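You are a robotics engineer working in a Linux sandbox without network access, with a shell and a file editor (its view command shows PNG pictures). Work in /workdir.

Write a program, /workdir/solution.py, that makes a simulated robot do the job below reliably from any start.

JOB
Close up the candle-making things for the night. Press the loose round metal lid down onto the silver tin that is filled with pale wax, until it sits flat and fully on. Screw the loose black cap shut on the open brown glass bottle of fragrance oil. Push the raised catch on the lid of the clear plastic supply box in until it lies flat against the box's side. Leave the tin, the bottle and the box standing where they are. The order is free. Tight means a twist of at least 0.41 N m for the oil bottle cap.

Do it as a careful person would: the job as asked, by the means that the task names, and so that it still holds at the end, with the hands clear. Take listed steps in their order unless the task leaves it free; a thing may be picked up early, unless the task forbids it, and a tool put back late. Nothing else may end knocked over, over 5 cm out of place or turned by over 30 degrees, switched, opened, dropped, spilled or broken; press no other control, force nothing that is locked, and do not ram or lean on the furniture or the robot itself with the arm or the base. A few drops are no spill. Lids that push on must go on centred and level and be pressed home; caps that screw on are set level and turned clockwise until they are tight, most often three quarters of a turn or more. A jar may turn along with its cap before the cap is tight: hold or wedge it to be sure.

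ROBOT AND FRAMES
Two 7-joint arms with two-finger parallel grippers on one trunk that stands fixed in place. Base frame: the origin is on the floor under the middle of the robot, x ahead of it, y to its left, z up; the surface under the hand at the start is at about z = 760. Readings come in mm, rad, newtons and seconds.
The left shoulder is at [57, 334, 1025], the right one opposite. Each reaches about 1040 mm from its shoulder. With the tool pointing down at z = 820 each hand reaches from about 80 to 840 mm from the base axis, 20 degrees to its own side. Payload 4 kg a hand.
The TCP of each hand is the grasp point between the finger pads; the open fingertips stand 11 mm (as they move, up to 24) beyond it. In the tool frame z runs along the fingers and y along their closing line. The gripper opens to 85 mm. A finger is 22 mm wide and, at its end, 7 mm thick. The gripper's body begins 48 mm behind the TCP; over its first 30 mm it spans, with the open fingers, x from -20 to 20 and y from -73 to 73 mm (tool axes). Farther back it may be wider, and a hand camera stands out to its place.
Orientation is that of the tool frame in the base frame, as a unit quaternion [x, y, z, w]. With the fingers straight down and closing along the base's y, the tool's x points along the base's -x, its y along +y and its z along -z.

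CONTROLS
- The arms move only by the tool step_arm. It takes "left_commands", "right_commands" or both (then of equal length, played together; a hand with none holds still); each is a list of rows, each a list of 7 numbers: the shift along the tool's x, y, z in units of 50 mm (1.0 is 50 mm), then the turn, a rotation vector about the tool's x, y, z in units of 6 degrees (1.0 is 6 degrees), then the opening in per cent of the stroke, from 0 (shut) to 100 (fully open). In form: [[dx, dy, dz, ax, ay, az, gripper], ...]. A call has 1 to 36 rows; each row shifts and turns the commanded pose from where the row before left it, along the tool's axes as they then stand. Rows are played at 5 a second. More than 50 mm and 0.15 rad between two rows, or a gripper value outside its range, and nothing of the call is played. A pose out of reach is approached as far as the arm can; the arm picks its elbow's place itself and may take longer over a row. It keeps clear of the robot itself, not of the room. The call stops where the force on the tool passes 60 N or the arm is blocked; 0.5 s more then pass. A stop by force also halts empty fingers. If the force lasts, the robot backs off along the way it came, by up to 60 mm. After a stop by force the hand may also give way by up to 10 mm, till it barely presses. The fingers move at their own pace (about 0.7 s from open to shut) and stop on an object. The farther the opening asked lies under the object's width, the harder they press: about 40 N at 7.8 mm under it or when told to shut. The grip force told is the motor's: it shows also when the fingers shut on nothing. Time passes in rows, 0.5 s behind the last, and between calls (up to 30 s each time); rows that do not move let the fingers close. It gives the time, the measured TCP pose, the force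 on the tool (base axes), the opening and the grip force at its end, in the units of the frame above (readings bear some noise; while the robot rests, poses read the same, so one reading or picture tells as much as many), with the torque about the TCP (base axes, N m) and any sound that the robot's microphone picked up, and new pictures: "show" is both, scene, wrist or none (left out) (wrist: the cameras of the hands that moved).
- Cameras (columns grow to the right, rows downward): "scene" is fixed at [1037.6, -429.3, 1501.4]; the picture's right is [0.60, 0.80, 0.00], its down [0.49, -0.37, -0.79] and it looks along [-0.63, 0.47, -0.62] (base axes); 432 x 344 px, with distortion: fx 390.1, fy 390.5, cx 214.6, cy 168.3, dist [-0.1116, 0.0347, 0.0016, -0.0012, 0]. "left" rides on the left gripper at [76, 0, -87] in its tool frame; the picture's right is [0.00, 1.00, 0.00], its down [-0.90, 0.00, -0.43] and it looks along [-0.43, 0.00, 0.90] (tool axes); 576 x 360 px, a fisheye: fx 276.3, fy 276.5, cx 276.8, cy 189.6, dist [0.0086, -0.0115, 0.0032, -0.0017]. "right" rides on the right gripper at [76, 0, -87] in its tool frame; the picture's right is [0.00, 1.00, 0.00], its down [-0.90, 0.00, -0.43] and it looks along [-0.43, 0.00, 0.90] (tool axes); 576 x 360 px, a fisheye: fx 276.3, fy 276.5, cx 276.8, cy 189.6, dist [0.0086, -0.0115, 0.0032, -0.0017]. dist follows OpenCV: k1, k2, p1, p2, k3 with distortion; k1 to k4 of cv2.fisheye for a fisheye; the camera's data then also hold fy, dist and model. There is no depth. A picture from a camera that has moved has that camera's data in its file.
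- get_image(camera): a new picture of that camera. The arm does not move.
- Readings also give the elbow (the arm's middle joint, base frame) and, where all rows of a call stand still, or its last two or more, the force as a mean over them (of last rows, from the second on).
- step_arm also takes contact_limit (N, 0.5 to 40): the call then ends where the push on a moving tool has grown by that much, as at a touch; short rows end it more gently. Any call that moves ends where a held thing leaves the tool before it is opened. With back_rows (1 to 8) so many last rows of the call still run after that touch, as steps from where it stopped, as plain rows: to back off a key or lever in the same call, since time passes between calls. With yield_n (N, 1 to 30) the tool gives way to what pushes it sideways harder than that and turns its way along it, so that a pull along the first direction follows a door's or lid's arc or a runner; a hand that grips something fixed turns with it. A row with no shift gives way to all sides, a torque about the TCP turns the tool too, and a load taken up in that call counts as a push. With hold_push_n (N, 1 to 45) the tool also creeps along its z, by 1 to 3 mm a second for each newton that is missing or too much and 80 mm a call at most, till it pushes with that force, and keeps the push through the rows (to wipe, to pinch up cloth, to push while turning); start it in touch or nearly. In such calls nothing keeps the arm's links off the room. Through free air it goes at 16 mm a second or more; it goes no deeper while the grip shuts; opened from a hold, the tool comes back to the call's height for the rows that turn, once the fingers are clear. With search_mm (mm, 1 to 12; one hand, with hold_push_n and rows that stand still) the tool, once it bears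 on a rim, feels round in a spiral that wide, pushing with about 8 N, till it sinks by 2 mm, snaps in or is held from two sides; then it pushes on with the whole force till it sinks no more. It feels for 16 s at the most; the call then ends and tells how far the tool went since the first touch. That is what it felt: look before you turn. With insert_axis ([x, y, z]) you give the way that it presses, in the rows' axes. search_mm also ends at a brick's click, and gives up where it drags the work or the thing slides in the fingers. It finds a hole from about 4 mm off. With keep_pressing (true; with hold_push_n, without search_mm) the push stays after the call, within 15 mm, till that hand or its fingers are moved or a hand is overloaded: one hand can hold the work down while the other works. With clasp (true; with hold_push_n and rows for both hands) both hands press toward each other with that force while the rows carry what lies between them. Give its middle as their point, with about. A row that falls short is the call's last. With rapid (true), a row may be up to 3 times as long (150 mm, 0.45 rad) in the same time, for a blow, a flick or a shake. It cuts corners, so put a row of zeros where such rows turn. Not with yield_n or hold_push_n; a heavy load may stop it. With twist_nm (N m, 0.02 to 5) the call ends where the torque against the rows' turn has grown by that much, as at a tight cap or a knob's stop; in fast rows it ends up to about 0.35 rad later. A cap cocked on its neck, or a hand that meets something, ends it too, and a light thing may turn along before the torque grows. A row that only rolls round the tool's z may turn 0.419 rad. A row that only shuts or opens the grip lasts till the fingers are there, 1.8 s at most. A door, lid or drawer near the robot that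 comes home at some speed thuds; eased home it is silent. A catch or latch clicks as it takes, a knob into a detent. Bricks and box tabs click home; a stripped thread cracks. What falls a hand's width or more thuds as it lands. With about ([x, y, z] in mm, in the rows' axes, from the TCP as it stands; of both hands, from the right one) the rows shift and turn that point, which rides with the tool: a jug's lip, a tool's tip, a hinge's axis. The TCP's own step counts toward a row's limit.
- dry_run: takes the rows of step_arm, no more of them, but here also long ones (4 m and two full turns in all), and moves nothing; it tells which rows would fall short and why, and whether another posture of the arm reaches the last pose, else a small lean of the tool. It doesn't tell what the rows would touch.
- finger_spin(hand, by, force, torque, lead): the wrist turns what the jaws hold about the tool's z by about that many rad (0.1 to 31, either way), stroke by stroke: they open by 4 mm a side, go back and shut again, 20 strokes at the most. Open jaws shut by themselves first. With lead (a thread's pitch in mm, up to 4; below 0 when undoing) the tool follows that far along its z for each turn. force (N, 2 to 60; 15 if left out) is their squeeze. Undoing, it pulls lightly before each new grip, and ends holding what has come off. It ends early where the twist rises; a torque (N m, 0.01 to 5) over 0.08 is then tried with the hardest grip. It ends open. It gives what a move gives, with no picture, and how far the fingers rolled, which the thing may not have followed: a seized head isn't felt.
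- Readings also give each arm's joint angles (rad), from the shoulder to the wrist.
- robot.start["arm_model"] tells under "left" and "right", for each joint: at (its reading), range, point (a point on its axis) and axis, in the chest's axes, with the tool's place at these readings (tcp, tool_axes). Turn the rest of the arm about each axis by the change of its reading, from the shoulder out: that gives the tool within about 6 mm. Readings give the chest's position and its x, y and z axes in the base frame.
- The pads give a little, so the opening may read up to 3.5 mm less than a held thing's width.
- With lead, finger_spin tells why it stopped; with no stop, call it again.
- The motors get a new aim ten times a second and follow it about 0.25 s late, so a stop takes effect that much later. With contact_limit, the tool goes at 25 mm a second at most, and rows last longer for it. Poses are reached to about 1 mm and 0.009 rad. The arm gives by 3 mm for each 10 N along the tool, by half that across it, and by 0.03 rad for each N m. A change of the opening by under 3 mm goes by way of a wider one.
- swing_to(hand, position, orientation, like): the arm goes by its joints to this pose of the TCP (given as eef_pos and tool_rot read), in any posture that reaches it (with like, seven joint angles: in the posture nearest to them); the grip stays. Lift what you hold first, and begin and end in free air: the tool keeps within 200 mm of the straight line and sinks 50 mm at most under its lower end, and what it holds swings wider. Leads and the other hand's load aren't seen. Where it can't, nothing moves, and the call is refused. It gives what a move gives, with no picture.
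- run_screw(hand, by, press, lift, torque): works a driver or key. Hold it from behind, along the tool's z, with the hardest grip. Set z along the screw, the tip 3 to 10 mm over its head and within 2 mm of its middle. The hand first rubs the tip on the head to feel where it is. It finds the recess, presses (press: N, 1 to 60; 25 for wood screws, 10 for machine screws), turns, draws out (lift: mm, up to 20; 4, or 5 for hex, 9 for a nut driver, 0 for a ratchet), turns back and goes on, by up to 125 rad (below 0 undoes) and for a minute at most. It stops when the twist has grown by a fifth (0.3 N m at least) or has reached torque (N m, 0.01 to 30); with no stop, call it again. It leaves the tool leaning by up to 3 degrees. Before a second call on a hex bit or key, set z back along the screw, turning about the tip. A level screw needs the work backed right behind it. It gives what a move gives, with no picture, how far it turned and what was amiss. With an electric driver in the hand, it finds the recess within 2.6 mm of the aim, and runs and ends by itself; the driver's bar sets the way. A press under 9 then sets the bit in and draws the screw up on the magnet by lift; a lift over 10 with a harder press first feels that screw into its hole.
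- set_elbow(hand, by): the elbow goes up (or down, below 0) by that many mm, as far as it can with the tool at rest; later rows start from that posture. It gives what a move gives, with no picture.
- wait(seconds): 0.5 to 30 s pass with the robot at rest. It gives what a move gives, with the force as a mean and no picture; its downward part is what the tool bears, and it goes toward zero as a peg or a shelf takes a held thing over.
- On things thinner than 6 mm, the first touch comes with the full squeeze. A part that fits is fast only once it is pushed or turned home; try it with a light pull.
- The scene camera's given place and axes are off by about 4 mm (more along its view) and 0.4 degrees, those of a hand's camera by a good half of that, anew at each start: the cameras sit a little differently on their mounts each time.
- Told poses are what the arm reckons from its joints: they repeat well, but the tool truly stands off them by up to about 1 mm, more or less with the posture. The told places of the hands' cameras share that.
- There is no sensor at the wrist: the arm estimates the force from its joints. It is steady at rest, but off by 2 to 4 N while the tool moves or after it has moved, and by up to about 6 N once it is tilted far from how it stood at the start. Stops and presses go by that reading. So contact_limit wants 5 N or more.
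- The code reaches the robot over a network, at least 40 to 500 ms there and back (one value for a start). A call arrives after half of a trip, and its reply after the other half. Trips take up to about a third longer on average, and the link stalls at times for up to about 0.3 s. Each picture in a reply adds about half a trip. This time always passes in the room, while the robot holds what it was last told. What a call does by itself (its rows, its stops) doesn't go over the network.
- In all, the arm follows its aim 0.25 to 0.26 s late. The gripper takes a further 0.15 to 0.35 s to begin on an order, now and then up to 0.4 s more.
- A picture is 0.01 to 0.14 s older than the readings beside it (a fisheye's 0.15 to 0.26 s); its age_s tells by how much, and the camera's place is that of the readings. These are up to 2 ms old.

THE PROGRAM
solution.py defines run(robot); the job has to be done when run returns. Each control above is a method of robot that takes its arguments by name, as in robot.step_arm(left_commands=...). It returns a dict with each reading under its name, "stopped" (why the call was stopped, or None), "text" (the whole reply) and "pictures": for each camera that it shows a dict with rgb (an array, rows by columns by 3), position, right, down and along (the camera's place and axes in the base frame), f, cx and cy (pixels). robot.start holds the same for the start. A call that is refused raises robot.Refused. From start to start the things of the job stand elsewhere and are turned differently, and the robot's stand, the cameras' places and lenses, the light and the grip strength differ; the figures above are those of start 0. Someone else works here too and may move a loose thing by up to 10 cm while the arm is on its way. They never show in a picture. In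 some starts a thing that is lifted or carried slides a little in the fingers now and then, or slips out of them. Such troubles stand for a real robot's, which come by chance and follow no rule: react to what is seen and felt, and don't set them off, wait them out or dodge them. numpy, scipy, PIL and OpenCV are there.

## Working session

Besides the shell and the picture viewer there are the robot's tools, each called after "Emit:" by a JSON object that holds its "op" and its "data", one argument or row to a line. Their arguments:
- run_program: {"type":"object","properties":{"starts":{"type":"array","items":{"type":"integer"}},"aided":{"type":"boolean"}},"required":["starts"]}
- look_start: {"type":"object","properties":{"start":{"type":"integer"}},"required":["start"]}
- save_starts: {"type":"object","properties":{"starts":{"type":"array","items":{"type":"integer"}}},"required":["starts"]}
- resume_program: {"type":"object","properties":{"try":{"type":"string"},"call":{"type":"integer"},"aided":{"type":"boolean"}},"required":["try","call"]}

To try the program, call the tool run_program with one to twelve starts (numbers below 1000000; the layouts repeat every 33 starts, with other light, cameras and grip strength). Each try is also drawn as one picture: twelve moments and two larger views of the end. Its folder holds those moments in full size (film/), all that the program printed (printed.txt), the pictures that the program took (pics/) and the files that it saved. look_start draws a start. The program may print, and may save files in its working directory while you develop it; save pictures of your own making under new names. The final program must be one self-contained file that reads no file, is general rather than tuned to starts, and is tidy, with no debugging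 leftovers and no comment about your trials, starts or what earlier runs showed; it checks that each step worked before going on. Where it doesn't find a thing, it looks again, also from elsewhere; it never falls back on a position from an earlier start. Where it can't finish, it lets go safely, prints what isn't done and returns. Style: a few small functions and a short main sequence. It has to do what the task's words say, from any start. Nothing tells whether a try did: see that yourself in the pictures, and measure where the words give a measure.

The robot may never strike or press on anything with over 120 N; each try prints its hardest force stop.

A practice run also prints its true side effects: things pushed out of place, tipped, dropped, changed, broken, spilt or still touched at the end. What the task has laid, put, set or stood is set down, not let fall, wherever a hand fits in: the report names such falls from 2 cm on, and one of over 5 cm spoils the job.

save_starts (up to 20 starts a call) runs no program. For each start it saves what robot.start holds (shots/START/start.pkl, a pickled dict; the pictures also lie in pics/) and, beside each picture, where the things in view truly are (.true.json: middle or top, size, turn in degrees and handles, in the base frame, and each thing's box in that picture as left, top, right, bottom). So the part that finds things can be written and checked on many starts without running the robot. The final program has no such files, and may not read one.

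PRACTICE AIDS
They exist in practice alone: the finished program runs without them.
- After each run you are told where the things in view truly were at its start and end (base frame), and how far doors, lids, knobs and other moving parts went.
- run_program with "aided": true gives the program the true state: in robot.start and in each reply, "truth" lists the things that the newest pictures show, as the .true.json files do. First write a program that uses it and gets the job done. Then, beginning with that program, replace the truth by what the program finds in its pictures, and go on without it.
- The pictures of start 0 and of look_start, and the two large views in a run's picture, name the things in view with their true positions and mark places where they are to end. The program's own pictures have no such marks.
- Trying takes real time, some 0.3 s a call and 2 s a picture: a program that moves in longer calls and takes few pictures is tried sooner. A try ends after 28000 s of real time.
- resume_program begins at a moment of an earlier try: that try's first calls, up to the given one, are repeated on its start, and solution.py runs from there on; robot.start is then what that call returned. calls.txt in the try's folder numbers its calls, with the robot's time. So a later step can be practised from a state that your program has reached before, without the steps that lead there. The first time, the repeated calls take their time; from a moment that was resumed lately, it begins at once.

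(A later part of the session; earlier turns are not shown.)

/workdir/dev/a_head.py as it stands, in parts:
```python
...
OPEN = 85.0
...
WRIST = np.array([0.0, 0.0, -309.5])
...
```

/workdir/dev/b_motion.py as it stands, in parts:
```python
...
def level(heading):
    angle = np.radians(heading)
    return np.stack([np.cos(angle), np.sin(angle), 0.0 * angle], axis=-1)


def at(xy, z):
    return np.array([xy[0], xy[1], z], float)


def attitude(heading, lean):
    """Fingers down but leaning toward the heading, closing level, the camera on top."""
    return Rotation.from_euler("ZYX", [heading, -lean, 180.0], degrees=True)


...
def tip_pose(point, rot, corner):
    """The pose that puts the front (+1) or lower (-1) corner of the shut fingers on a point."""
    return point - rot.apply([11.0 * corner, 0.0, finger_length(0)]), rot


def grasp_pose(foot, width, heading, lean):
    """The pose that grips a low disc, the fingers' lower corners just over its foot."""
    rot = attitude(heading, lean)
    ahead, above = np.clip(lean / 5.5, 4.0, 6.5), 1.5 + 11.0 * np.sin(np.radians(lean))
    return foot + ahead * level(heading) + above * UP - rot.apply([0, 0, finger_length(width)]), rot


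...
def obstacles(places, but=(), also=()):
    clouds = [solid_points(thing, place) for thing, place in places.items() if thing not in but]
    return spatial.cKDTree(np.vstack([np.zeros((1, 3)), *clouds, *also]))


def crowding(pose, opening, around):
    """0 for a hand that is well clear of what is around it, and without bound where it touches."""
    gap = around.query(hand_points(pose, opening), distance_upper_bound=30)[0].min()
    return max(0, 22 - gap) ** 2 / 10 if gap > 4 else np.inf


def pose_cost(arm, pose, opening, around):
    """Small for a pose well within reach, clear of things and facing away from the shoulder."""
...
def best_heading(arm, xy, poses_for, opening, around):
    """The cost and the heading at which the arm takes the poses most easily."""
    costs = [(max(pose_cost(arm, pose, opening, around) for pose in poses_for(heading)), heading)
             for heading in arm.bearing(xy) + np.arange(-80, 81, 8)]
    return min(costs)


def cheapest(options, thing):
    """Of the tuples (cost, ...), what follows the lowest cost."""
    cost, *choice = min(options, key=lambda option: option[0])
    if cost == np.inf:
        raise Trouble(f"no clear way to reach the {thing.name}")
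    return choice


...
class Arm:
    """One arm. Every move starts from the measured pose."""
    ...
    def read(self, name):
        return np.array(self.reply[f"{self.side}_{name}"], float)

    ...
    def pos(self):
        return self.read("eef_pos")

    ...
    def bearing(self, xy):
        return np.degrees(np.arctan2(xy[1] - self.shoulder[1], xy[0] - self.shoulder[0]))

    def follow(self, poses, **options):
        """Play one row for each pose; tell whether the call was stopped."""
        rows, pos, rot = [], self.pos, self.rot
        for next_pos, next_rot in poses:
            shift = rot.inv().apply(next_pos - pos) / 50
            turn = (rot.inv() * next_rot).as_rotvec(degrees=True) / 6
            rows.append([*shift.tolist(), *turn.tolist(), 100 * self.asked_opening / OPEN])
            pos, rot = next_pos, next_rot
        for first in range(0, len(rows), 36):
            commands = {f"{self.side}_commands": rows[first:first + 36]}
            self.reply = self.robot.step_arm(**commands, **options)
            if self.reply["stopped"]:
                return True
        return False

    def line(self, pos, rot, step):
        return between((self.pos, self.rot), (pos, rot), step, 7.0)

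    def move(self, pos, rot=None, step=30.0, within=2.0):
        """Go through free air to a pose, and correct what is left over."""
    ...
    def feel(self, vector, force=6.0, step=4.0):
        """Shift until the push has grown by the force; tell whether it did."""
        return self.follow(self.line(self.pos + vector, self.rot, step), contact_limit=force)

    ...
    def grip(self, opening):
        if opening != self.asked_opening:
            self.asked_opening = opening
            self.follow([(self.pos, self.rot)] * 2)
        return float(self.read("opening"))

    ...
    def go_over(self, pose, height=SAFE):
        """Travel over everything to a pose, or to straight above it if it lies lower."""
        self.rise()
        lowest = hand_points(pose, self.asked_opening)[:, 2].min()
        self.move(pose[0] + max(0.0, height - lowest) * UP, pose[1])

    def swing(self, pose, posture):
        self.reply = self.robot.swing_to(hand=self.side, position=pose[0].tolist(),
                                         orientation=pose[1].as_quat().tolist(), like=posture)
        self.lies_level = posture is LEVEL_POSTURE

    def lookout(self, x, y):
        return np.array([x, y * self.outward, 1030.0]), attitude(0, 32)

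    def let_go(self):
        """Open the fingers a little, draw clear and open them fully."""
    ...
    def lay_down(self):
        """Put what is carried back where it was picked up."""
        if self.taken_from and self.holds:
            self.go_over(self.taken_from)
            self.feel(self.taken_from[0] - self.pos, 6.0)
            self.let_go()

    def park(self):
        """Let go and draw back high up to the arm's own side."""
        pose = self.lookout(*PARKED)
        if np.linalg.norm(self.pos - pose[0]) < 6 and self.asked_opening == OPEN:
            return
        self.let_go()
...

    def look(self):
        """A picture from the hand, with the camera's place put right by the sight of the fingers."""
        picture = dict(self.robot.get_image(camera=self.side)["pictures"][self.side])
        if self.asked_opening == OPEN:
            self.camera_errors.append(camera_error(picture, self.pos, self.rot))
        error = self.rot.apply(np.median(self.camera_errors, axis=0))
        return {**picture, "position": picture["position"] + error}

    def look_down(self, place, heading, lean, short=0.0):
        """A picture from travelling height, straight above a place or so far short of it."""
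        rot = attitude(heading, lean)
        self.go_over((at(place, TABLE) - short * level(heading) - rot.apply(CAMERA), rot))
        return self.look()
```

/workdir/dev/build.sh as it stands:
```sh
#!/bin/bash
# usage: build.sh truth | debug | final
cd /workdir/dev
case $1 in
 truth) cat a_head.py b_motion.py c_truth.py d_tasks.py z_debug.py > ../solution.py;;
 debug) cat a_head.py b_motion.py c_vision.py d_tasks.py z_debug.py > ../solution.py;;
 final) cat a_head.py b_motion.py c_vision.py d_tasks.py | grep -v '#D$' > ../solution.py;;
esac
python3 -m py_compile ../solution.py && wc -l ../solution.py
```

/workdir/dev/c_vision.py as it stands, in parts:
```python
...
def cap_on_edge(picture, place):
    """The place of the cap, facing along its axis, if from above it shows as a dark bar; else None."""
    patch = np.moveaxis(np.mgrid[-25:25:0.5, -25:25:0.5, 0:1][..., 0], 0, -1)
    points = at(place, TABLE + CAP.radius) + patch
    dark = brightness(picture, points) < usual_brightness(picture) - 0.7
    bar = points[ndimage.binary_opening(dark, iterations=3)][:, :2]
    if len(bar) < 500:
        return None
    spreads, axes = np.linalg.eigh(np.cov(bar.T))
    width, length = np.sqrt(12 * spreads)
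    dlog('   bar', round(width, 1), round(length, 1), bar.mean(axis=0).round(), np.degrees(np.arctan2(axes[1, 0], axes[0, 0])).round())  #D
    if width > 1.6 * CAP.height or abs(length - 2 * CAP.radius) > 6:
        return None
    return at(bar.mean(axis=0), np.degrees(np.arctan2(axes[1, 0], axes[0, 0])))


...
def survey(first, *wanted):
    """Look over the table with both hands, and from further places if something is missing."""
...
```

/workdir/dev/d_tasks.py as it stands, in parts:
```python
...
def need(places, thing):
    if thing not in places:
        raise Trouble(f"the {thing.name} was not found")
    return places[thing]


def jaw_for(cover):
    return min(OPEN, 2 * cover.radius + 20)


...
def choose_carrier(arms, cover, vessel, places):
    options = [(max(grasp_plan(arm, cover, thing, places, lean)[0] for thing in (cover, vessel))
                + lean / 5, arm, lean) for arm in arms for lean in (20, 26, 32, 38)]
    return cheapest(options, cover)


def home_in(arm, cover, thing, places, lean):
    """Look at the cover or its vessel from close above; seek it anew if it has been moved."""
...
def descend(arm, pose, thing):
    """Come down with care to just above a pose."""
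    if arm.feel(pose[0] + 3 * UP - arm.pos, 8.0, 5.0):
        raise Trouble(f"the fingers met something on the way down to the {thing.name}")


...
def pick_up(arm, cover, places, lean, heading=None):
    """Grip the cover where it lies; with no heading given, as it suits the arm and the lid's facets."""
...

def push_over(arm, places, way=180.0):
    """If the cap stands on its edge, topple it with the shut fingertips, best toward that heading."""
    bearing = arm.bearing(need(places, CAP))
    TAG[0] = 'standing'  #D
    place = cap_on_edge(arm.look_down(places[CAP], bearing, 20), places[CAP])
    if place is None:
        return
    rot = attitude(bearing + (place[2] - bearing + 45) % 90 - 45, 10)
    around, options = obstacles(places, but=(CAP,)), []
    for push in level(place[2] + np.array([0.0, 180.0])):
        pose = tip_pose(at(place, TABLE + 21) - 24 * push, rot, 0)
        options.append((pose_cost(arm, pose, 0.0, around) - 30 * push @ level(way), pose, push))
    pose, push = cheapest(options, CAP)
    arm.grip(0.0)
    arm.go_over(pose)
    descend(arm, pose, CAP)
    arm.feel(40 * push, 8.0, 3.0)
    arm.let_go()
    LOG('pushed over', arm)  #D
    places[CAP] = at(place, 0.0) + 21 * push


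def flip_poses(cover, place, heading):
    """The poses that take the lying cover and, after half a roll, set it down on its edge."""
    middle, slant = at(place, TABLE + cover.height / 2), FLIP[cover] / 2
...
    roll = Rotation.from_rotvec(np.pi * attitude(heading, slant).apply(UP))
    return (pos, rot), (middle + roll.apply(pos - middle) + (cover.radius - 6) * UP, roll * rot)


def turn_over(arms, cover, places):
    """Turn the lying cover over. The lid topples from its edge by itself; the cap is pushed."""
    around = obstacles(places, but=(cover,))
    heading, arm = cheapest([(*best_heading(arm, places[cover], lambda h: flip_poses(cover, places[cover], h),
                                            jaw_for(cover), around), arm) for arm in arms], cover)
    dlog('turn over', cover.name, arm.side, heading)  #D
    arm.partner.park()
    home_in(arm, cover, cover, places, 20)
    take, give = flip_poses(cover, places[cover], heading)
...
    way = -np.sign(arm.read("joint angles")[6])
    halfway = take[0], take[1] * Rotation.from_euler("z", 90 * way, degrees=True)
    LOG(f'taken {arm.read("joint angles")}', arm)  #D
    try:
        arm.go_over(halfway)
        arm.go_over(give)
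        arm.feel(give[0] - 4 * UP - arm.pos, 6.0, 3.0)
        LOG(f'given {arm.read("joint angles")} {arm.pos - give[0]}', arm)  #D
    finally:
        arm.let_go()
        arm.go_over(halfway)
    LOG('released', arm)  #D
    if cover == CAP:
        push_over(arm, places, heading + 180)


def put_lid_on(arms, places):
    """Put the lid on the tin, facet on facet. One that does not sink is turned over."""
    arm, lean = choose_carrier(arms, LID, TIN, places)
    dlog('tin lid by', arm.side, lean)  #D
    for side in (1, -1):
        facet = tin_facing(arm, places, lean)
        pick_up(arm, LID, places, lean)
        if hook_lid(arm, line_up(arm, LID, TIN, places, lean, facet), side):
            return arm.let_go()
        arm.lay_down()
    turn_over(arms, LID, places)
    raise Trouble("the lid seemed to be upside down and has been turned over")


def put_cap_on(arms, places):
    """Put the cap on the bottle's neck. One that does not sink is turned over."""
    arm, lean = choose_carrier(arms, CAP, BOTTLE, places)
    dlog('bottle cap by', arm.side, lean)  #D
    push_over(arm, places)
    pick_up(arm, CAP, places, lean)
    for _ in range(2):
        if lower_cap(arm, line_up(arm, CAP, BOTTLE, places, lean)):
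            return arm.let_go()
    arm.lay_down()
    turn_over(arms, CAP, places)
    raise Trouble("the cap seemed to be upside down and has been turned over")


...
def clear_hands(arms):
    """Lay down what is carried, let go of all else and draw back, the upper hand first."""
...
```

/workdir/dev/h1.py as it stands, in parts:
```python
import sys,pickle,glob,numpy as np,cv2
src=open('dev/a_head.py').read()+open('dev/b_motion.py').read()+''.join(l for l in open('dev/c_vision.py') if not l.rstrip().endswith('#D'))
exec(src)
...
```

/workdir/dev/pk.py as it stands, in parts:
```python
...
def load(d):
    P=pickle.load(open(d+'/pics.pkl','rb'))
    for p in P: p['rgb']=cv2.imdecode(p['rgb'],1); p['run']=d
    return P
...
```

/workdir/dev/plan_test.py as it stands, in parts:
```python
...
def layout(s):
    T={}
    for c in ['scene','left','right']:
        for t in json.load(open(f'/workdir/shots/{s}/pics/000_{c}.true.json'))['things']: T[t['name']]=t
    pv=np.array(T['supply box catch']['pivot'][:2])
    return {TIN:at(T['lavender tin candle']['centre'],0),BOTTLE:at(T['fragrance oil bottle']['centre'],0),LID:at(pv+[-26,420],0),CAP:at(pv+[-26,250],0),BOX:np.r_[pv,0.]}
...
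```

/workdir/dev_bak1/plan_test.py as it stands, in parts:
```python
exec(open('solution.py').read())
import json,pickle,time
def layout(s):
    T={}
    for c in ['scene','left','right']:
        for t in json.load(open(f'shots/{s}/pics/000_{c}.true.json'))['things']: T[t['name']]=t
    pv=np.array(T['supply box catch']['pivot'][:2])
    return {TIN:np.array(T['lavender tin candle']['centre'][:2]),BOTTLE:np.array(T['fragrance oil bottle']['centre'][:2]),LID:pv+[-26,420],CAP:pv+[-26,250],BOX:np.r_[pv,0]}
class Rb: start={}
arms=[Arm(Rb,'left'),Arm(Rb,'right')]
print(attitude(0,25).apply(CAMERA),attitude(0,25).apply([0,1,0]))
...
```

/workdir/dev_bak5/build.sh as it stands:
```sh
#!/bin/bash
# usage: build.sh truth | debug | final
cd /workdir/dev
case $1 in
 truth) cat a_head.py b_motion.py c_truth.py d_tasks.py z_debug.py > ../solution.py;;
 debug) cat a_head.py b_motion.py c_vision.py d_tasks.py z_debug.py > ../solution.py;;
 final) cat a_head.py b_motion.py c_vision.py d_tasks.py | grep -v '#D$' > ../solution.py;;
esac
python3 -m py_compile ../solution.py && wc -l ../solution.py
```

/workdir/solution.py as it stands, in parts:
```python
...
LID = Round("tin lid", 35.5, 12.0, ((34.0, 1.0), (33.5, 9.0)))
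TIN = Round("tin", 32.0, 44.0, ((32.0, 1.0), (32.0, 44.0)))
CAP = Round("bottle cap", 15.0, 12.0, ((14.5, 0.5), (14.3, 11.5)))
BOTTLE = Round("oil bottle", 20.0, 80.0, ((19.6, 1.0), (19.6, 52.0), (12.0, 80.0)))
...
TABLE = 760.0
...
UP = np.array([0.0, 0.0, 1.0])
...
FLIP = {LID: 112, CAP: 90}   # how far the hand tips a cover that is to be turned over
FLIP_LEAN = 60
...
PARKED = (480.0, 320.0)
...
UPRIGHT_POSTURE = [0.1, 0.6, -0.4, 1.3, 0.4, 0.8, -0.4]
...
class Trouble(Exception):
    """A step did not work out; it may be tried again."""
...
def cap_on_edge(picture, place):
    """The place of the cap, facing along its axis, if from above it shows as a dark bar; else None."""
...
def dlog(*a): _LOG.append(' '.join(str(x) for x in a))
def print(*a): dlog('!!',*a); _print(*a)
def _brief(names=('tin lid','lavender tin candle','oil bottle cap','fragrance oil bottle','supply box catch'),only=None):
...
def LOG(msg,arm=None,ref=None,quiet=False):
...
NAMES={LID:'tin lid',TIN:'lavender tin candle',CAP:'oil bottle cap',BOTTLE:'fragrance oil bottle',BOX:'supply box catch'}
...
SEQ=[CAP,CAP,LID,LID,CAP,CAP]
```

```bash
cd /workdir; python3 - <<'E'
p='dev/b_motion.py'; s=open(p).read()
old=s[s.index("        self.let_go()\n        if self.lies_level:\n            self.move(at(self.pos, 1000.0)"):s.index("    def look(self):")]
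s=s.replace(old,'''        self.let_go()
        self.move(at(self.pos, max(self.pos[2], 1000.0 if self.lies_level else 950.0)), within=5.0)
        if not self.lies_level:
            self.move(*pose, step=45.0, within=5.0)
        self.swing(pose, UPRIGHT_POSTURE)

''')
open(p,'w').write(s)
p='dev/c_vision.py'; s=open(p).read()
s=s.replace("np.mgrid[-25:25:0.5, -25:25:0.5, 0:1]","np.mgrid[-28:28:0.5, -28:28:0.5, 0:1]")
s=s.replace("if width > 1.6 * CAP.height or abs(length - 2 * CAP.radius) > 6:","if not 1.4 * width < length < 2.6 * CAP.radius:")
open(p,'w').write(s)
p='dev/d_tasks.py'; s=open(p).read()
s=s.replace("% 90 - 45, 10)","% 90 - 45, 18)").replace("at(place, TABLE + 21) - 24 * push","at(place, TABLE + 19) - 24 * push")
a=s.index('def turn_over('); b=s.index('def put_lid_on(')
s=s[:a]+'''def turn_over(carrier, cover, places, lean):
    """Turn the lying cover over. The lid topples from its edge by itself; the cap is pushed."""
    home_in(carrier, cover, cover, places, lean)
    carrier.park()
    place, around = places[cover], obstacles(places, but=(cover,))
    heading, arm = cheapest([(*best_heading(arm, place, lambda h: flip_poses(cover, place, h),
                                            jaw_for(cover), around), arm)
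                             for arm in (carrier, carrier.partner)], cover)
    dlog('turn over', cover.name, arm.side, heading)  #D
    take, give = flip_poses(cover, place, heading)
    pick_up(arm, cover, places, FLIP_LEAN, heading)
    way = -np.sign(arm.read("joint angles")[6])
    halfway = take[0], take[1] * Rotation.from_euler("z", 90 * way, degrees=True)
    LOG(f'taken {arm.read("joint angles")}', arm)  #D
    try:
        arm.go_over(halfway)
        arm.go_over(give)
        arm.feel(give[0] - 4 * UP - arm.pos, 6.0, 3.0)
        LOG(f'given {arm.read("joint angles")} {arm.pos - give[0]}', arm)  #D
        arm.let_go()
    finally:
        arm.go_over(halfway)
    LOG('released', arm)  #D
    arm.park()
    if cover == CAP:
        push_over(carrier, places, heading + 180)


'''+s[b:]
s=s.replace("turn_over(arms, LID, places)","turn_over(arm, LID, places, lean)").replace("turn_over(arms, CAP, places)","turn_over(arm, CAP, places, lean)")
open(p,'w').write(s)
E
cat > dev/x12.py <<'E'

def _run(robot):
    arms = [Arm(robot, "left"), Arm(robot, "right")]
    for arm, partner in zip(arms, arms[::-1]):
        arm.partner = partner
        arm.swing(arm.lookout(*PARKED), UPRIGHT_POSTURE)
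    for cover in SEQ:
        places=survey(arms[0],cover)
        try:
            need(places,cover)
            arm,lean=choose_carrier(arms,cover,{CAP:BOTTLE,LID:TIN}[cover],places)
            if cover==CAP: push_over(arm,places)
            turn_over(arm,cover,places,lean)
        except Trouble as t: print(t)
        clear_hands(arms)
        LOG('clear',arms[0]); dlog('RES',_brief(only=[NAMES[cover]]))
E
cat > dev/fl.sh <<'E'
#!/bin/bash
for d in runs/$1_start*; do echo "== $d"; grep -E "RES|!!|>>|turn over|given|bar " $d/log.txt | grep -vE "bar 2[3-9]" | sed -E 's/(candle|bottle|catch) \[[^]]*\] [ya][^;]*;? ?//g; s/given (\[[^]]*\]) \[[^]]*\]/given \1/' | cut -c1-150; done
E
bash dev/build.sh debug; (cat dev/x12.py; echo "SEQ=[LID,LID,CAP,CAP,CAP,CAP]") >> solution.py
```

```text
1166 ../solution.py
```

Emit:
{"op": "run_program", "data": {
  "starts": [125,118,127],
  "aided": true
}}

```text
start 125: the program ran to its end; ended at 583 s after 295 calls; force stops 0; side effects: none; picture: runs/045_start125/film.png
truly, at the start (base frame, mm): lavender tin candle middle [776.0, 337.0, 782.0], turned -60.0 degrees; fragrance oil bottle middle [692.0, -21.0, 800.0], turned -30.0 degrees; supply box catch middle [648.0, -170.0, 813.0], turned to 80.0 degrees (shut 0.0, open 80.0); tin lid middle [630.0, 250.0, 766.0], turned -90.0 degrees; dye bottle cap middle [687.0, -167.0, 805.0], turned -178.0 degrees; dye bottle middle [687.0, -150.0, 805.0], turned -178.0 degrees; dye bottle middle [688.0, -222.0, 805.0], turned -176.0 degrees; supply box lid middle [719.0, -170.0, 829.0], turned to -0.0 degrees (shut 0.0, open 115.0); dye bottle cap middle [689.0, -239.0, 805.0], turned -176.0 degrees; long tealight wick middle [688.0, -98.0, 810.0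], turned -90.0 degrees; dye bottle middle [677.0, -166.0, 774.0], turned -178.0 degrees; dye bottle middle [679.0, -227.0, 774.0], turned 3.0 degrees; oil bottle cap middle [630.0, 80.0, 766.0], turned -90.0 degrees; dye bottle cap middle [684.0, -122.0, 774.0], turned 172.0 degrees; dye bottle cap middle [680.0, -244.0, 774.0], turned 3.0 degrees; dye bottle middle [687.0, -105.0, 774.0], turned 172.0 degrees
truly, at the end (base frame, mm): lavender tin candle middle [776.0, 337.0, 782.0], turned -60.0 degrees; fragrance oil bottle middle [692.0, -21.0, 800.0], turned -30.0 degrees; supply box catch middle [648.0, -170.0, 813.0], turned to 80.0 degrees (shut 0.0, open 80.0); tin lid middle [593.0, 214.0, 766.0], turned -90.0 degrees; dye bottle cap middle [689.0, -239.0, 805.0], turned -176.0 degrees; dye bottle middle [688.0, -222.0, 805.0], turned -176.0 degrees; dye bottle cap middle [680.0, -244.0, 774.0], turned 3.0 degrees; dye bottle middle [679.0, -227.0, 774.0], turned 3.0 degrees; dye bottle cap middle [687.0, -167.0, 805.0], turned -178.0 degrees; supply box lid middle [719.0, -170.0, 829.0], turned to -0.0 degrees (shut 0.0, open 115.0); dye bottle cap middle [707.0, -248.0, 774.0], turned 2.0 degrees; long tealight wick middle [722.0, -210.0, 810.0], turned -90.0 degrees; dye bottle cap middle [677.0, -183.0, 774.0], turned -178.0 degrees; dye bottle middle [687.0, -150.0, 805.0], turned -178.0 degrees; dye bottle middle [707.0, -231.0, 774.0], turned 2.0 degrees; dye bottle middle [677.0, -166.0, 774.0], turned -178.0 degrees
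truly, parts that move: supply box catch turns from 0 (shut) to 80 (open) degrees: 80 at the start, 80 to 80 on the way, 80 at the end; supply box lid turns from 0 (shut) to 115 (open) degrees: -0 at the start, -0 to -0 on the way, -0 at the end

start 118: the program ran to its end; ended at 616 s after 283 calls; force stops 0; side effects: none; picture: runs/045_start118/film.png
truly, at the start (base frame, mm): lavender tin candle middle [790.0, 66.0, 782.0], turned -4.0 degrees; fragrance oil bottle middle [760.0, -89.0, 800.0], turned -17.0 degrees; supply box catch middle [698.0, -270.0, 813.0], turned to 80.0 degrees (shut 0.0, open 80.0); tin lid middle [680.0, 150.0, 766.0], turned -90.0 degrees; oil bottle cap middle [680.0, -20.0, 766.0], turned -90.0 degrees
truly, at the end (base frame, mm): lavender tin candle middle [790.0, 66.0, 782.0], turned -4.0 degrees; fragrance oil bottle middle [760.0, -89.0, 800.0], turned -17.0 degrees; supply box catch middle [698.0, -270.0, 813.0], turned to 80.0 degrees (shut 0.0, open 80.0); dye bottle middle [738.0, -321.0, 805.0], turned -176.0 degrees; dye bottle cap middle [739.0, -339.0, 805.0], turned -176.0 degrees; dye bottle cap middle [737.0, -267.0, 805.0], turned -178.0 degrees; dye bottle middle [737.0, -249.0, 805.0], turned -178.0 degrees; supply box lid middle [769.0, -270.0, 829.0], turned to -0.0 degrees (shut 0.0, open 115.0); dye bottle middle [729.0, -326.0, 774.0], turned 3.0 degrees; dye bottle cap middle [727.0, -283.0, 774.0], turned -178.0 degrees; dye bottle cap middle [730.0, -344.0, 774.0], turned 3.0 degrees; dye bottle middle [727.0, -265.0, 774.0], turned -178.0 degrees; long tealight wick middle [738.0, -198.0, 810.0], turned -90.0 degrees; tin lid middle [641.0, 116.0, 766.0], turned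 -98.0 degrees; long tealight wick middle [772.0, -310.0, 810.0], turned -90.0 degrees; dye bottle cap middle [734.0, -222.0, 774.0], turned 172.0 degrees
truly, parts that move: supply box catch turns from 0 (shut) to 80 (open) degrees: 80 at the start, 80 to 80 on the way, 80 at the end; supply box lid turns from 0 (shut) to 115 (open) degrees: -0 at the start, -0 to -0 on the way, -0 at the end

start 127: the program ran to its end; ended at 598 s after 261 calls; force stops 0; side effects: none; picture: runs/045_start127/film.png
truly, at the start (base frame, mm): lavender tin candle middle [716.0, 232.0, 782.0], turned 84.0 degrees; fragrance oil bottle middle [591.0, 40.0, 800.0], turned -57.0 degrees; supply box catch middle [648.0, -270.0, 813.0], turned to 80.0 degrees (shut 0.0, open 80.0); tin lid middle [630.0, 150.0, 766.0], turned -90.0 degrees; oil bottle cap middle [630.0, -20.0, 766.0], turned -90.0 degrees; dye bottle middle [687.0, -250.0, 805.0], turned -178.0 degrees; dye bottle cap middle [687.0, -267.0, 805.0], turned -178.0 degrees; supply box lid middle [719.0, -270.0, 829.0], turned to -0.0 degrees (shut 0.0, open 115.0); dye bottle middle [688.0, -322.0, 805.0], turned -176.0 degrees; long tealight wick middle [688.0, -198.0, 810.0], turned -90.0 degrees; dye bottle cap middle [689.0, -339.0, 805.0], turned -176.0 degrees; dye bottle middle [677.0, -266.0, 774.0], turned -178.0 degrees; dye bottle cap middle [677.0, -283.0, 774.0], turned -178.0 degrees; dye bottle cap middle [684.0, -222.0, 774.0], turned 172.0 degrees; dye bottle middle [729.0, -231.0, 805.0], turned 12.0 degrees; dye bottle middle [679.0, -327.0, 774.0], turned 3.0 degrees
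truly, at the end (base frame, mm): lavender tin candle middle [716.0, 232.0, 782.0], turned 84.0 degrees; fragrance oil bottle middle [591.0, 40.0, 800.0], turned -57.0 degrees; supply box catch middle [648.0, -270.0, 813.0], turned to 80.0 degrees (shut 0.0, open 80.0); dye bottle middle [688.0, -322.0, 805.0], turned -176.0 degrees; dye bottle cap middle [689.0, -339.0, 805.0], turned -176.0 degrees; dye bottle cap middle [687.0, -267.0, 805.0], turned -178.0 degrees; dye bottle middle [687.0, -250.0, 805.0], turned -178.0 degrees; supply box lid middle [719.0, -270.0, 829.0], turned to -0.0 degrees (shut 0.0, open 115.0); tin lid middle [576.0, 168.0, 766.0], turned -91.0 degrees; dye bottle middle [679.0, -327.0, 774.0], turned 3.0 degrees; dye bottle cap middle [680.0, -344.0, 774.0], turned 3.0 degrees; dye bottle cap middle [677.0, -283.0, 774.0], turned -178.0 degrees; dye bottle middle [677.0, -266.0, 774.0], turned -178.0 degrees; long tealight wick middle [688.0, -198.0, 810.0], turned -90.0 degrees; long tealight wick middle [722.0, -310.0, 810.0], turned -90.0 degrees; lift-out tray middle [720.0, -270.0, 804.0], turned -90.0 degrees
truly, parts that move: supply box catch turns from 0 (shut) to 80 (open) degrees: 80 at the start, 80 to 80 on the way, 80 at the end; supply box lid turns from 0 (shut) to 115 (open) degrees: -0 at the start, -0 to -0 on the way, -0 at the end
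the right hand fell 1 mm short
the right hand fell 2 mm short
```

```bash
cd /workdir; bash dev/fl.sh 045
```

```text
== runs/045_start118
turn over tin lid right 37.938942947209355
[29] given [ 0.429  1.058 -0.396  1.553 -0.492 -0.412 -2.393]  lid [680, 152, 794] y145 t112; cap [680, -20, 766] y-90 t0; 
RES lid [662, 130, 766] y172 t180
turn over tin lid right 37.53075238010069
[64] given [ 0.435  1.018 -0.351  1.653 -0.372 -0.447 -2.548]  lid [662, 131, 794] y-73 t68; cap [680, -20, 766] y-90 t0; 
RES lid [641, 116, 766] y-98 t0
turn over bottle cap left -29.59672550158017
[102] given [ 1.155  1.382  1.45   1.541  1.325 -1.138  1.002]  lid [641, 116, 766] y-98 t0; cap [680, -20, 775] y60 t90; 
   bar 14.1 28.3 [680. -19.] 150.0
RES cap [691, -27, 766] y87 t0
turn over bottle cap left -29.66574609098787
[155] given [ 1.112  1.293  1.304  1.492  1.419 -1.009  1.005]  lid [641, 116, 766] y-98 t0; cap [690, -27, 775] y-120 t90; 
   bar 13.6 28.5 [689. -26.] 151.0
RES cap [701, -33, 766] y-94 t0
turn over bottle cap right 25.10969823933964
[208] given [ 0.672  0.913  0.417  1.541 -1.035  0.349 -2.272]  lid [641, 116, 766] y-98 t0; cap [700, -33, 775] y115 t89; 
   bar 13.2 28.4 [700. -34.] -154.0
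RES cap [709, -28, 766] y90 t0
turn over bottle cap left -29.00658898913384
[260] given [ 1.087  1.353  1.379  1.415  1.4   -1.07   0.929]  lid [641, 116, 766] y-98 t0; cap [709, -28, 775] y-118 t90; 
   bar 13.5 28.9 [705. -32.] 150.0
RES cap [714, -39, 766] y-116 t0
== runs/045_start125
turn over tin lid right 45.62059704317907
[29] given [ 0.648  1.073 -0.264  1.431 -0.438 -0.295 -2.52 ]  lid [630, 252, 793] y157 t112; cap [630, 80, 766] y-90 t0; 
RES lid [611, 232, 766] y-179 t180
turn over tin lid right 45.59589840631985
[65] given [ 0.62   1.04  -0.298  1.545 -0.405 -0.375 -2.546]  lid [611, 232, 794] y-66 t68; cap [630, 80, 766] y-90 t0; 
RES lid [593, 214, 766] y-90 t0
   bar 22.5 25.2 [631.  78.] -51.0
turn over bottle cap left -23.955988948568532
[104] given [ 1.129  1.194  1.293  1.869  1.333 -1.005  1.299]  lid [593, 214, 766] y-90 t0; cap [629, 80, 775] y66 t89; 
   bar 14.2 28.2 [628.  76.] 154.0
RES cap [610, 84, 766] y57 t180
turn over bottle cap left -24.292203166422343
[157] given [ 1.094  1.056  1.124  1.934  1.347 -0.834  1.41 ]  lid [593, 214, 766] y-90 t0; cap [611, 84, 775] y-114 t90; 
   bar 11.6 29.0 [614.  88.] 151.0
RES cap [595, 105, 766] y-149 t0
   bar 7.8 20.5 [602.  99.] 145.0
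turn over bottle cap right 39.270460092286704
[220] given [ 0.845  0.864  0.271  1.613 -0.922  0.232 -2.325]  lid [593, 214, 766] y-90 t0; cap [593, 105, 775] y-45 t89; 
   bar 14.1 32.2 [595.  98.] -143.0
RES cap [581, 89, 766] y-115 t180
turn over bottle cap right 38.92254561212555
[272] given [ 0.805  0.827  0.208  1.693 -0.974  0.169 -2.234]  lid [593, 214, 766] y-90 t0; cap [579, 88, 775] y129 t90; 
   bar 12.1 33.0 [582.  84.] -142.0
RES cap [571, 77, 766] y-154 t0
== runs/045_start127
turn over tin lid left -17.782483806891754
[29] given [ 1.136  1.482  1.382  2.244  0.593 -1.321  1.637]  lid [630, 150, 793] y66 t112; cap [630, -20, 766] y-90 t0; 
RES lid [605, 158, 766] y57 t180
turn over tin lid left -1.7543512164434993
[64] given [ 0.667  0.866  0.201  2.255  2.737  0.819 -0.155]  lid [603, 159, 795] y-78 t68; cap [630, -20, 766] y-90 t0; 
RES lid [576, 168, 766] y-91 t0
turn over bottle cap right 68.7704387900183
   >> [100] right hand out of reach, approached as far as the arm can: row 14 (row 14: joint 7 at its end (1 is at the shoulder); short by 0.0 mm and 
   >> [101] right hand out of reach, approached as far as the arm can: row 1 (row 1: joint 7 at its end (1 is at the shoulder); short by 1.0 mm and 0.
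   >> [102] right hand out of reach, approached as far as the arm can: row 1 (row 1: joint 7 at its end (1 is at the shoulder); short by 1.0 mm and 0.
   >> [103] right hand out of reach, approached as far as the arm can: row 1 (row 1: joint 7 at its end (1 is at the shoulder); short by 2.0 mm and 0.
!! the right hand fell 1 mm short
RES cap [630, -21, 766] y-84 t0
turn over bottle cap right 68.70318333698003
   >> [143] right hand out of reach, approached as far as the arm can: row 14 (row 14: joint 7 at its end (1 is at the shoulder); short by 0.0 mm and 
   >> [144] right hand out of reach, approached as far as the arm can: row 1 (row 1: joint 7 at its end (1 is at the shoulder); short by 1.0 mm and 0.
   >> [145] right hand out of reach, approached as far as the arm can: row 1 (row 1: joint 7 at its end (1 is at the shoulder); short by 2.0 mm and 0.
   >> [146] right hand out of reach, approached as far as the arm can: row 1 (row 1: joint 7 at its end (1 is at the shoulder); short by 3.0 mm and 0.
!! the right hand fell 2 mm short
RES cap [629, -21, 766] y-86 t0
turn over bottle cap right 60.76219542095569
[186] given [-0.29   1.311 -1.292  1.593  1.426  0.785  2.908]  lid [576, 168, 766] y-91 t0; cap [628, -21, 775] y148 t89; 
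   bar 16.3 28.2 [623. -21.] -114.0
RES cap [615, -36, 766] y-163 t180
turn over bottle cap right 36.18415265465919
[238] given [ 0.682  0.798  0.374  1.826 -1.536  0.332 -1.553]  lid [576, 168, 766] y-91 t0; cap [615, -36, 775] y-53 t90; 
   bar 12.9 29.2 [611. -32.] -141.0
RES cap [587, -47, 766] y-140 t0
```

```bash
cd /workdir; grep -l dry_run dev/*.py; grep -h -A2 "dry" runs/0{04,05,06,07,08,09,10}*/printed.txt 2>/dev/null | head -10; grep -E "taken" runs/045_start127/log.txt | cut -c1-80; cat > /tmp/q.py <<'E'
exec(open('/workdir/dev/plan_test.py').read().split("if __name__")[0])
P=layout(118%33); P[CAP]=np.array([680,-19,0.]); P[LID]=np.array([641,116,0.]); print(P)
arm=arms[0]; place=np.array([680,-19,150.]); bearing=arm.bearing(place)
rot = attitude(bearing + (place[2] - bearing + 45) % 90 - 45, 18); around=obstacles(P,but=(CAP,))
for push in level(place[2] + np.array([0.0, 180.0])):
    pose = tip_pose(at(place, TABLE + 19) - 24 * push, rot, 0)
    print(push,pose_cost(arm,pose,0.,around),crowding(pose,0.,around),np.linalg.norm(pose[0] + rot.apply(WRIST) - arm.shoulder))
E
python3 /tmp/q.py; grep -B1 -A8 "bar 14.1 28.3" runs/045_start118/log.txt | cut -c1-150
```

```text
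dev/z_debug.py
[24] taken [ 0.653  1.077  0.473  2.251  0.127 -1.189 -0.454]  lid [630, 150, 76
[59] taken [ 0.134  1.141 -0.548  2.244  2.608  1.424 -2.754]  lid [605, 158, 76
[97] taken [-0.504  1.438 -1.07   1.728  0.314  0.026  1.211]  lid [576, 168, 76
[140] taken [-0.504  1.433 -1.065  1.735  0.298  0.014  1.213]  lid [576, 168, 7
[181] taken [-0.445  1.353 -0.956  1.85   0.372 -0.244  0.997]  lid [576, 168, 7
[233] taken [ 0.386  1.002  0.024  2.15   0.272 -1.063 -0.026]  lid [576, 168, 7
{Round(name='tin', radius=32.0, height=44.0, rings=((32.0, 1.0), (32.0, 44.0))): array([790.,  66.,   0.]), Round(name='oil bottle', radius=20.0, height=80.0, rings=((19.6, 1.0), (19.6, 52.0), (12.0, 80.0))): array([760., -89.,   0.]), Round(name='tin lid', radius=35.5, height=12.0, rings=((34.0, 1.0), (33.5, 9.0))): array([641., 116.,   0.]), Round(name='bottle cap', radius=15.0, height=12.0, rings=((14.5, 0.5), (14.3, 11.5))): array([680., -19.,   0.]), Box(name='supply box', length=200.0, depth=130.0, height=75.0): array([ 706., -270.,    0.])}
[-0.8660254  0.5        0.       ] 0.0002499810729463747 0.0 641.068195341037
[ 0.8660254 -0.5        0.       ] 0.0002862522703148876 0.0 593.3867533105645
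[107] released  lid [641, 116, 766] y-98 t0; candle [790, 66, 782] y-4 t0; cap [681, -19, 775] y60 t90; bottle [760, -89, 800] y-17 t0; catch [706, -2
   bar 14.1 28.3 [680. -19.] 150.0
[120] pushed over  lid [641, 116, 766] y-98 t0; candle [790, 66, 782] y-4 t0; cap [691, -27, 766] y87 t0; bottle [760, -89, 800] y-17 t0; catch [706, 
[124] clear  lid [641, 116, 766] y-98 t0; candle [790, 66, 782] y-4 t0; bottle [760, -89, 800] y-17 t0; catch [706, -270, 812] a80.0
RES cap [691, -27, 766] y87 t0
survey | tin 0.87/0.31 e4 | box 0.68/0.39 e2 | bottle 0.84/0.26 e5 | lid 0.60/0.24 e3 | cap 0.94/0.34 e3
   bar 24.0 25.6 [690. -27.] 137.0
   [140] fit bottle cap 360 0.76 moved [ 0.4 -2.5  0. ] err [-1.1  0.5  0. ]
turn over bottle cap left -29.66574609098787
[149] gripped 29.9  
```

```bash
cd /workdir; python3 - <<'E'
import pickle,numpy as np
from scipy.spatial.transform import Rotation as R
for d,lo,hi in (('045_start118',111,120),('045_start125',113,122)):
  C=pickle.load(open(f'runs/{d}/calls.pkl','rb'))
  for n,k,kw,r in C:
    if lo<=n<=hi and 'left_eef_pos' in r:
        rot=R.from_quat(r['left_tool_rot']); print(n,k,np.round(r['left_eef_pos']+rot.apply([0,0,23.5]),1),r['left_ft_force'],r['left_opening'],r['stopped'],r.get('time'))
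E
```

```text
111 step_arm [ 492.9  320.  1010.5] [0.4, -0.9, 0.5] 85.1 None 256.4
113 step_arm [ 492.9  319.8 1010.5] [-0.1, -0.9, 0.8] 85.1 None 258.8
114 step_arm [ 492.9  319.8 1010.5] [-0.3, -0.5, -0.1] 85.1 None 260.0
115 step_arm [ 492.9  319.8 1010.6] [0.0, -0.1, 1.0] 85.1 None 261.9
116 step_arm [ 492.9  319.8 1010.5] [-0.4, -1.1, -0.1] 85.1 None 266.1
117 step_arm [ 492.9  319.8 1010.5] [-0.7, -0.7, 0.3] 85.1 None 269.7
118 step_arm [ 492.9  319.8 1010.5] [-0.4, -0.8, -0.5] 85.1 None 271.6
119 step_arm [ 492.9  319.8 1010.5] [0.1, -0.7, -0.4] 85.1 None 273.8
113 step_arm [ 492.9  320.1 1010.4] [1.5, 0.9, -0.4] 84.9 None 236.9
115 step_arm [ 492.9  320.  1010.4] [1.5, 1.0, -0.2] 84.9 None 239.2
116 step_arm [ 492.9  320.  1010.4] [1.2, 1.1, -0.3] 84.9 None 240.1
117 step_arm [ 492.9  320.  1010.5] [0.6, 0.2, 0.1] 84.9 None 241.9
118 step_arm [ 492.9  320.  1010.4] [-0.2, 0.3, 0.1] 84.9 None 245.9
119 step_arm [ 492.9  320.  1010.4] [-0.4, 1.6, -0.7] 84.9 None 249.3
120 step_arm [ 492.9  320.  1010.4] [-0.6, 1.2, -0.5] 84.9 None 251.1
121 step_arm [ 492.9  320.  1010.4] [-0.2, 1.4, -0.2] 84.9 None 253.1
```

```bash
cd /workdir; python3 - <<'E'
import pickle,numpy as np
from scipy.spatial.transform import Rotation as R
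for d,lo,hi in (('045_start118',110,120),):
  C=pickle.load(open(f'runs/{d}/calls.pkl','rb'))
  for n,k,kw,r in C:
    if lo<=n<=hi and 'right_eef_pos' in r:
        rot=R.from_quat(r['right_tool_rot']); print(n,k,np.round(r['right_eef_pos']+rot.apply([0,0,23.5]),1),rot.as_euler('ZYX',degrees=True).round(),r['right_ft_force'],r['right_opening'],r['stopped'],r.get('time'))
E
```

```text
110 swing_to [ 492.5 -319.7 1010. ] [  -0.  -32. -180.] [0.1, 0.1, 0.5] 85.1 None 252.6
111 step_arm [648.3 -34.9 851. ] [  27.  -20. -180.] [0.5, 1.4, 2.2] 85.1 None 256.4
113 step_arm [648.1 -35.1 850.7] [ 27. -20. 180.] [0.6, 0.6, 0.8] 0.0 None 258.8
114 step_arm [647.7 -35.1 864. ] [  27.  -20. -180.] [-0.5, 0.8, 0.4] 0.0 None 260.0
115 step_arm [659.6  -7.  863. ] [  60.  -18. -180.] [1.0, 0.2, 1.2] 0.0 None 261.9
116 step_arm [659.7  -7.4 782.3] [  60.  -18. -180.] [0.9, 1.1, 0.9] 0.0 None 266.1
117 step_arm [694.8 -28.5 783.1] [  60.  -18. -180.] [-0.7, -0.7, 0.2] 0.0 None 269.7
118 step_arm [694.7 -28.1 863.6] [ 60. -18. 180.] [0.6, -1.0, -0.3] 0.0 None 271.6
119 step_arm [694.7 -28.3 863.2] [ 60. -18. 180.] [0.5, -0.1, -0.4] 85.1 None 273.8
```

```bash
cd /workdir; python3 - <<'E'
p='dev/b_motion.py'; s=open(p).read()
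old=s[s.index("    def follow(self"):s.index("    def line(self")]
s=s.replace(old,'''    def rows(self, poses):
        rows, pos, rot = [], self.pos, self.rot
        for next_pos, next_rot in poses:
            shift = rot.inv().apply(next_pos - pos) / 50
            turn = (rot.inv() * next_rot).as_rotvec(degrees=True) / 6
            rows.append([*shift.tolist(), *turn.tolist(), 100 * self.asked_opening / OPEN])
            pos, rot = next_pos, next_rot
        return {f"{self.side}_commands": rows}

    def follow(self, poses, **options):
        """Play one row for each pose; tell whether the call was stopped."""
        for first in range(0, len(poses), 36):
            self.reply = self.robot.step_arm(**self.rows(poses[first:first + 36]), **options)
            if self.reply["stopped"]:
                return True
        return False

''')
open(p,'w').write(s)
E
cat > dev/x13.py <<'E'

def run(robot):
    arm=Arm(robot,'right'); arm.asked_opening=26.
    pos,rot=arm.pos,arm.rot
    for way in (1,-1):
        poses=[(pos+100*UP,rot),(pos+100*UP,rot*Rotation.from_euler('z',90*way,degrees=True)),(pos+100*UP,Rotation.from_rotvec(np.pi*attitude(68.77,45).apply(UP))*rot)]
        r=robot.dry_run(**arm.rows(poses)); print({k:v for k,v in r.items() if k!='pictures'})
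    r=robot.dry_run(**arm.rows(poses[:1])); print({k:v for k,v in r.items() if k!='pictures'})
E
cat dev/a_head.py dev/b_motion.py dev/x13.py > solution.py
```

```text
(no output)
```

Emit:
{"op": "resume_program", "data": {
  "try": "045_start127",
  "call": 96
}}

```text
start 127: the program ran to its end; ended at 226 s after 3 calls; force stops 0; side effects: scent bottle/cap is still touched; picture: runs/046_start127/film.png
truly, at the start (base frame, mm): lavender tin candle middle [716.0, 232.0, 782.0], turned 84.0 degrees; fragrance oil bottle middle [591.0, 40.0, 800.0], turned -57.0 degrees; supply box catch middle [648.0, -270.0, 813.0], turned to 80.0 degrees (shut 0.0, open 80.0); tin lid middle [630.0, 150.0, 766.0], turned -90.0 degrees; oil bottle cap middle [630.0, -20.0, 766.0], turned -90.0 degrees; dye bottle middle [687.0, -250.0, 805.0], turned -178.0 degrees; dye bottle cap middle [687.0, -267.0, 805.0], turned -178.0 degrees; supply box lid middle [719.0, -270.0, 829.0], turned to -0.0 degrees (shut 0.0, open 115.0); dye bottle middle [688.0, -322.0, 805.0], turned -176.0 degrees; long tealight wick middle [688.0, -198.0, 810.0], turned -90.0 degrees; dye bottle cap middle [689.0, -339.0, 805.0], turned -176.0 degrees; dye bottle middle [677.0, -266.0, 774.0], turned -178.0 degrees; dye bottle cap middle [677.0, -283.0, 774.0], turned -178.0 degrees; dye bottle cap middle [684.0, -222.0, 774.0], turned 172.0 degrees; dye bottle middle [729.0, -231.0, 805.0], turned 12.0 degrees; dye bottle middle [679.0, -327.0, 774.0], turned 3.0 degrees
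truly, at the end (base frame, mm): lavender tin candle middle [716.0, 232.0, 782.0], turned 84.0 degrees; fragrance oil bottle middle [591.0, 40.0, 800.0], turned -57.0 degrees; supply box catch middle [648.0, -270.0, 813.0], turned to 80.0 degrees (shut 0.0, open 80.0); oil bottle cap middle [630.0, -20.0, 766.0], turned -90.0 degrees; dye bottle middle [687.0, -205.0, 774.0], turned 172.0 degrees; long tealight wick middle [688.0, -198.0, 810.0], turned -90.0 degrees; dye bottle cap middle [684.0, -222.0, 774.0], turned 172.0 degrees; beeswax lump middle [725.0, -201.0, 774.0], turned -90.0 degrees; tin lid middle [576.0, 168.0, 766.0], turned -91.0 degrees; dye bottle middle [729.0, -231.0, 805.0], turned 12.0 degrees; dye bottle middle [687.0, -250.0, 805.0], turned -178.0 degrees; dye bottle middle [677.0, -266.0, 774.0], turned -178.0 degrees; dye bottle cap middle [732.0, -248.0, 805.0], turned 12.0 degrees; dye bottle cap middle [687.0, -267.0, 805.0], turned -178.0 degrees; dye bottle middle [710.0, -274.0, 774.0], turned 5.0 degrees; tabbed wick middle [836.0, 96.0, 790.0], turned -90.0 degrees
truly, parts that move: supply box catch turns from 0 (shut) to 80 (open) degrees: 80 at the start, 80 to 80 on the way, 80 at the end; supply box lid turns from 0 (shut) to 115 (open) degrees: -0 at the start, -0 to -0 on the way, -0 at the end
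{'stopped': None, 'text': 'every row is in reach', 'every row is in reach': ''}
{'stopped': None, 'text': 'right hand would fall short: row 3 (row 3: joint 7 at its end (1 is at the shoulder); short by 0.0 mm and 0.122 rad; another posture of the arm reaches the last pose)', 'right hand would fall short': 'row 3 (row 3: joint 7 at its end (1 is at the shoulder); short by 0.0 mm and 0.122 rad; another posture of the arm reaches the last pose)'}
{'stopped': None, 'text': 'every row is in reach', 'every row is in reach': ''}
```

```bash
cd /workdir; python3 - <<'E'
p='dev/b_motion.py'; s=open(p).read()
s=s.replace('''    def line(self, pos''','''    def reaches(self, poses):
        return "fall short" not in self.robot.dry_run(**self.rows(poses))["text"]

    def line(self, pos''')
open(p,'w').write(s)
p='dev/d_tasks.py'; s=open(p).read()
a=s.index('def push_over('); b=s.index('def put_lid_on(')
s=s[:a]+'''def push_over(looker, places, way=180.0):
    """If the cap stands on its edge, topple it with the shut fingertips, best toward that heading."""
    TAG[0] = 'standing'  #D
    picture = looker.look_down(need(places, CAP), looker.bearing(places[CAP]), 20)
    place = cap_on_edge(picture, places[CAP])
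    if place is None:
        return
    around, options = obstacles(places, but=(CAP,)), []
    for arm, turn, sense in product((looker, looker.partner), (0, -90), (0, 180)):
        push, bearing = level(place[2] + sense), arm.bearing(place)
        rot = attitude(bearing + (place[2] - bearing) % 90 + turn, 18)
        pose = tip_pose(at(place, TABLE + 19) - 24 * push, rot, 0)
        options.append((pose_cost(arm, pose, 0.0, around) - 30 * push @ level(way), arm, pose, push))
    arm, pose, push = cheapest(options, CAP)
    arm.partner.park()
    arm.grip(0.0)
    arm.go_over(pose)
    descend(arm, pose, CAP)
    arm.feel(40 * push, 8.0, 3.0)
    LOG('pushed over', arm)  #D
    arm.park()
    places[CAP] = at(place, 0.0) + 18 * push


def flip_poses(cover, place, heading, way):
    """The poses that take the lying cover, roll it that way round and set it down on its edge."""
    middle = at(place, TABLE + cover.height / 2)
    pos, rot = grasp_pose(at(place, TABLE), 2 * cover.radius, heading, FLIP_LEAN)
    roll = Rotation.from_rotvec(np.pi * attitude(heading, FLIP[cover] / 2).apply(UP))
    return [(pos, rot), (pos, rot * Rotation.from_euler("z", 90 * way, degrees=True)),
            (middle + roll.apply(pos - middle) + (cover.radius - 6) * UP, roll * rot)]


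def choose_flip(arms, cover, places):
    around, options = obstacles(places, but=(cover,)), []
    for arm, turn, way in product(arms, range(-80, 81, 8), (1, -1)):
        heading = arm.bearing(places[cover]) + turn
        poses = flip_poses(cover, places[cover], heading, way)
        options.append((max(pose_cost(arm, pose, jaw_for(cover), around) for pose in poses[::2]),
                        arm, heading, poses))
    for cost, arm, heading, poses in sorted(options, key=lambda option: option[0]):
        if cost < np.inf and arm.reaches([(pos + z * UP, rot) for pos, rot in poses for z in (100, 0, 100)]):
            return arm, heading, poses
    raise Trouble(f"no clear way to turn the {cover.name} over")


def turn_over(carrier, cover, places, lean):
    """Turn the lying cover over. The lid topples from its edge by itself; the cap is pushed."""
    home_in(carrier, cover, cover, places, lean)
    carrier.park()
    arm, heading, (_, halfway, give) = choose_flip((carrier, carrier.partner), cover, places)
    dlog('turn over', cover.name, arm.side, heading)  #D
    pick_up(arm, cover, places, FLIP_LEAN, heading)
    try:
        arm.go_over(halfway)
        arm.go_over(give)
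        arm.feel(give[0] - 4 * UP - arm.pos, 6.0, 3.0)
        LOG(f'given {arm.read("joint angles")} {arm.pos - give[0]}', arm)  #D
        arm.let_go()
    finally:
        arm.go_over(halfway)
    arm.park()
    if cover == CAP:
        push_over(arm, places, heading + 180)


'''+s[b:]
open(p,'w').write(s)
E
bash dev/build.sh debug; (cat dev/x12.py; echo "SEQ=[CAP,CAP,CAP,LID]") >> solution.py
```

```text
1179 ../solution.py
```

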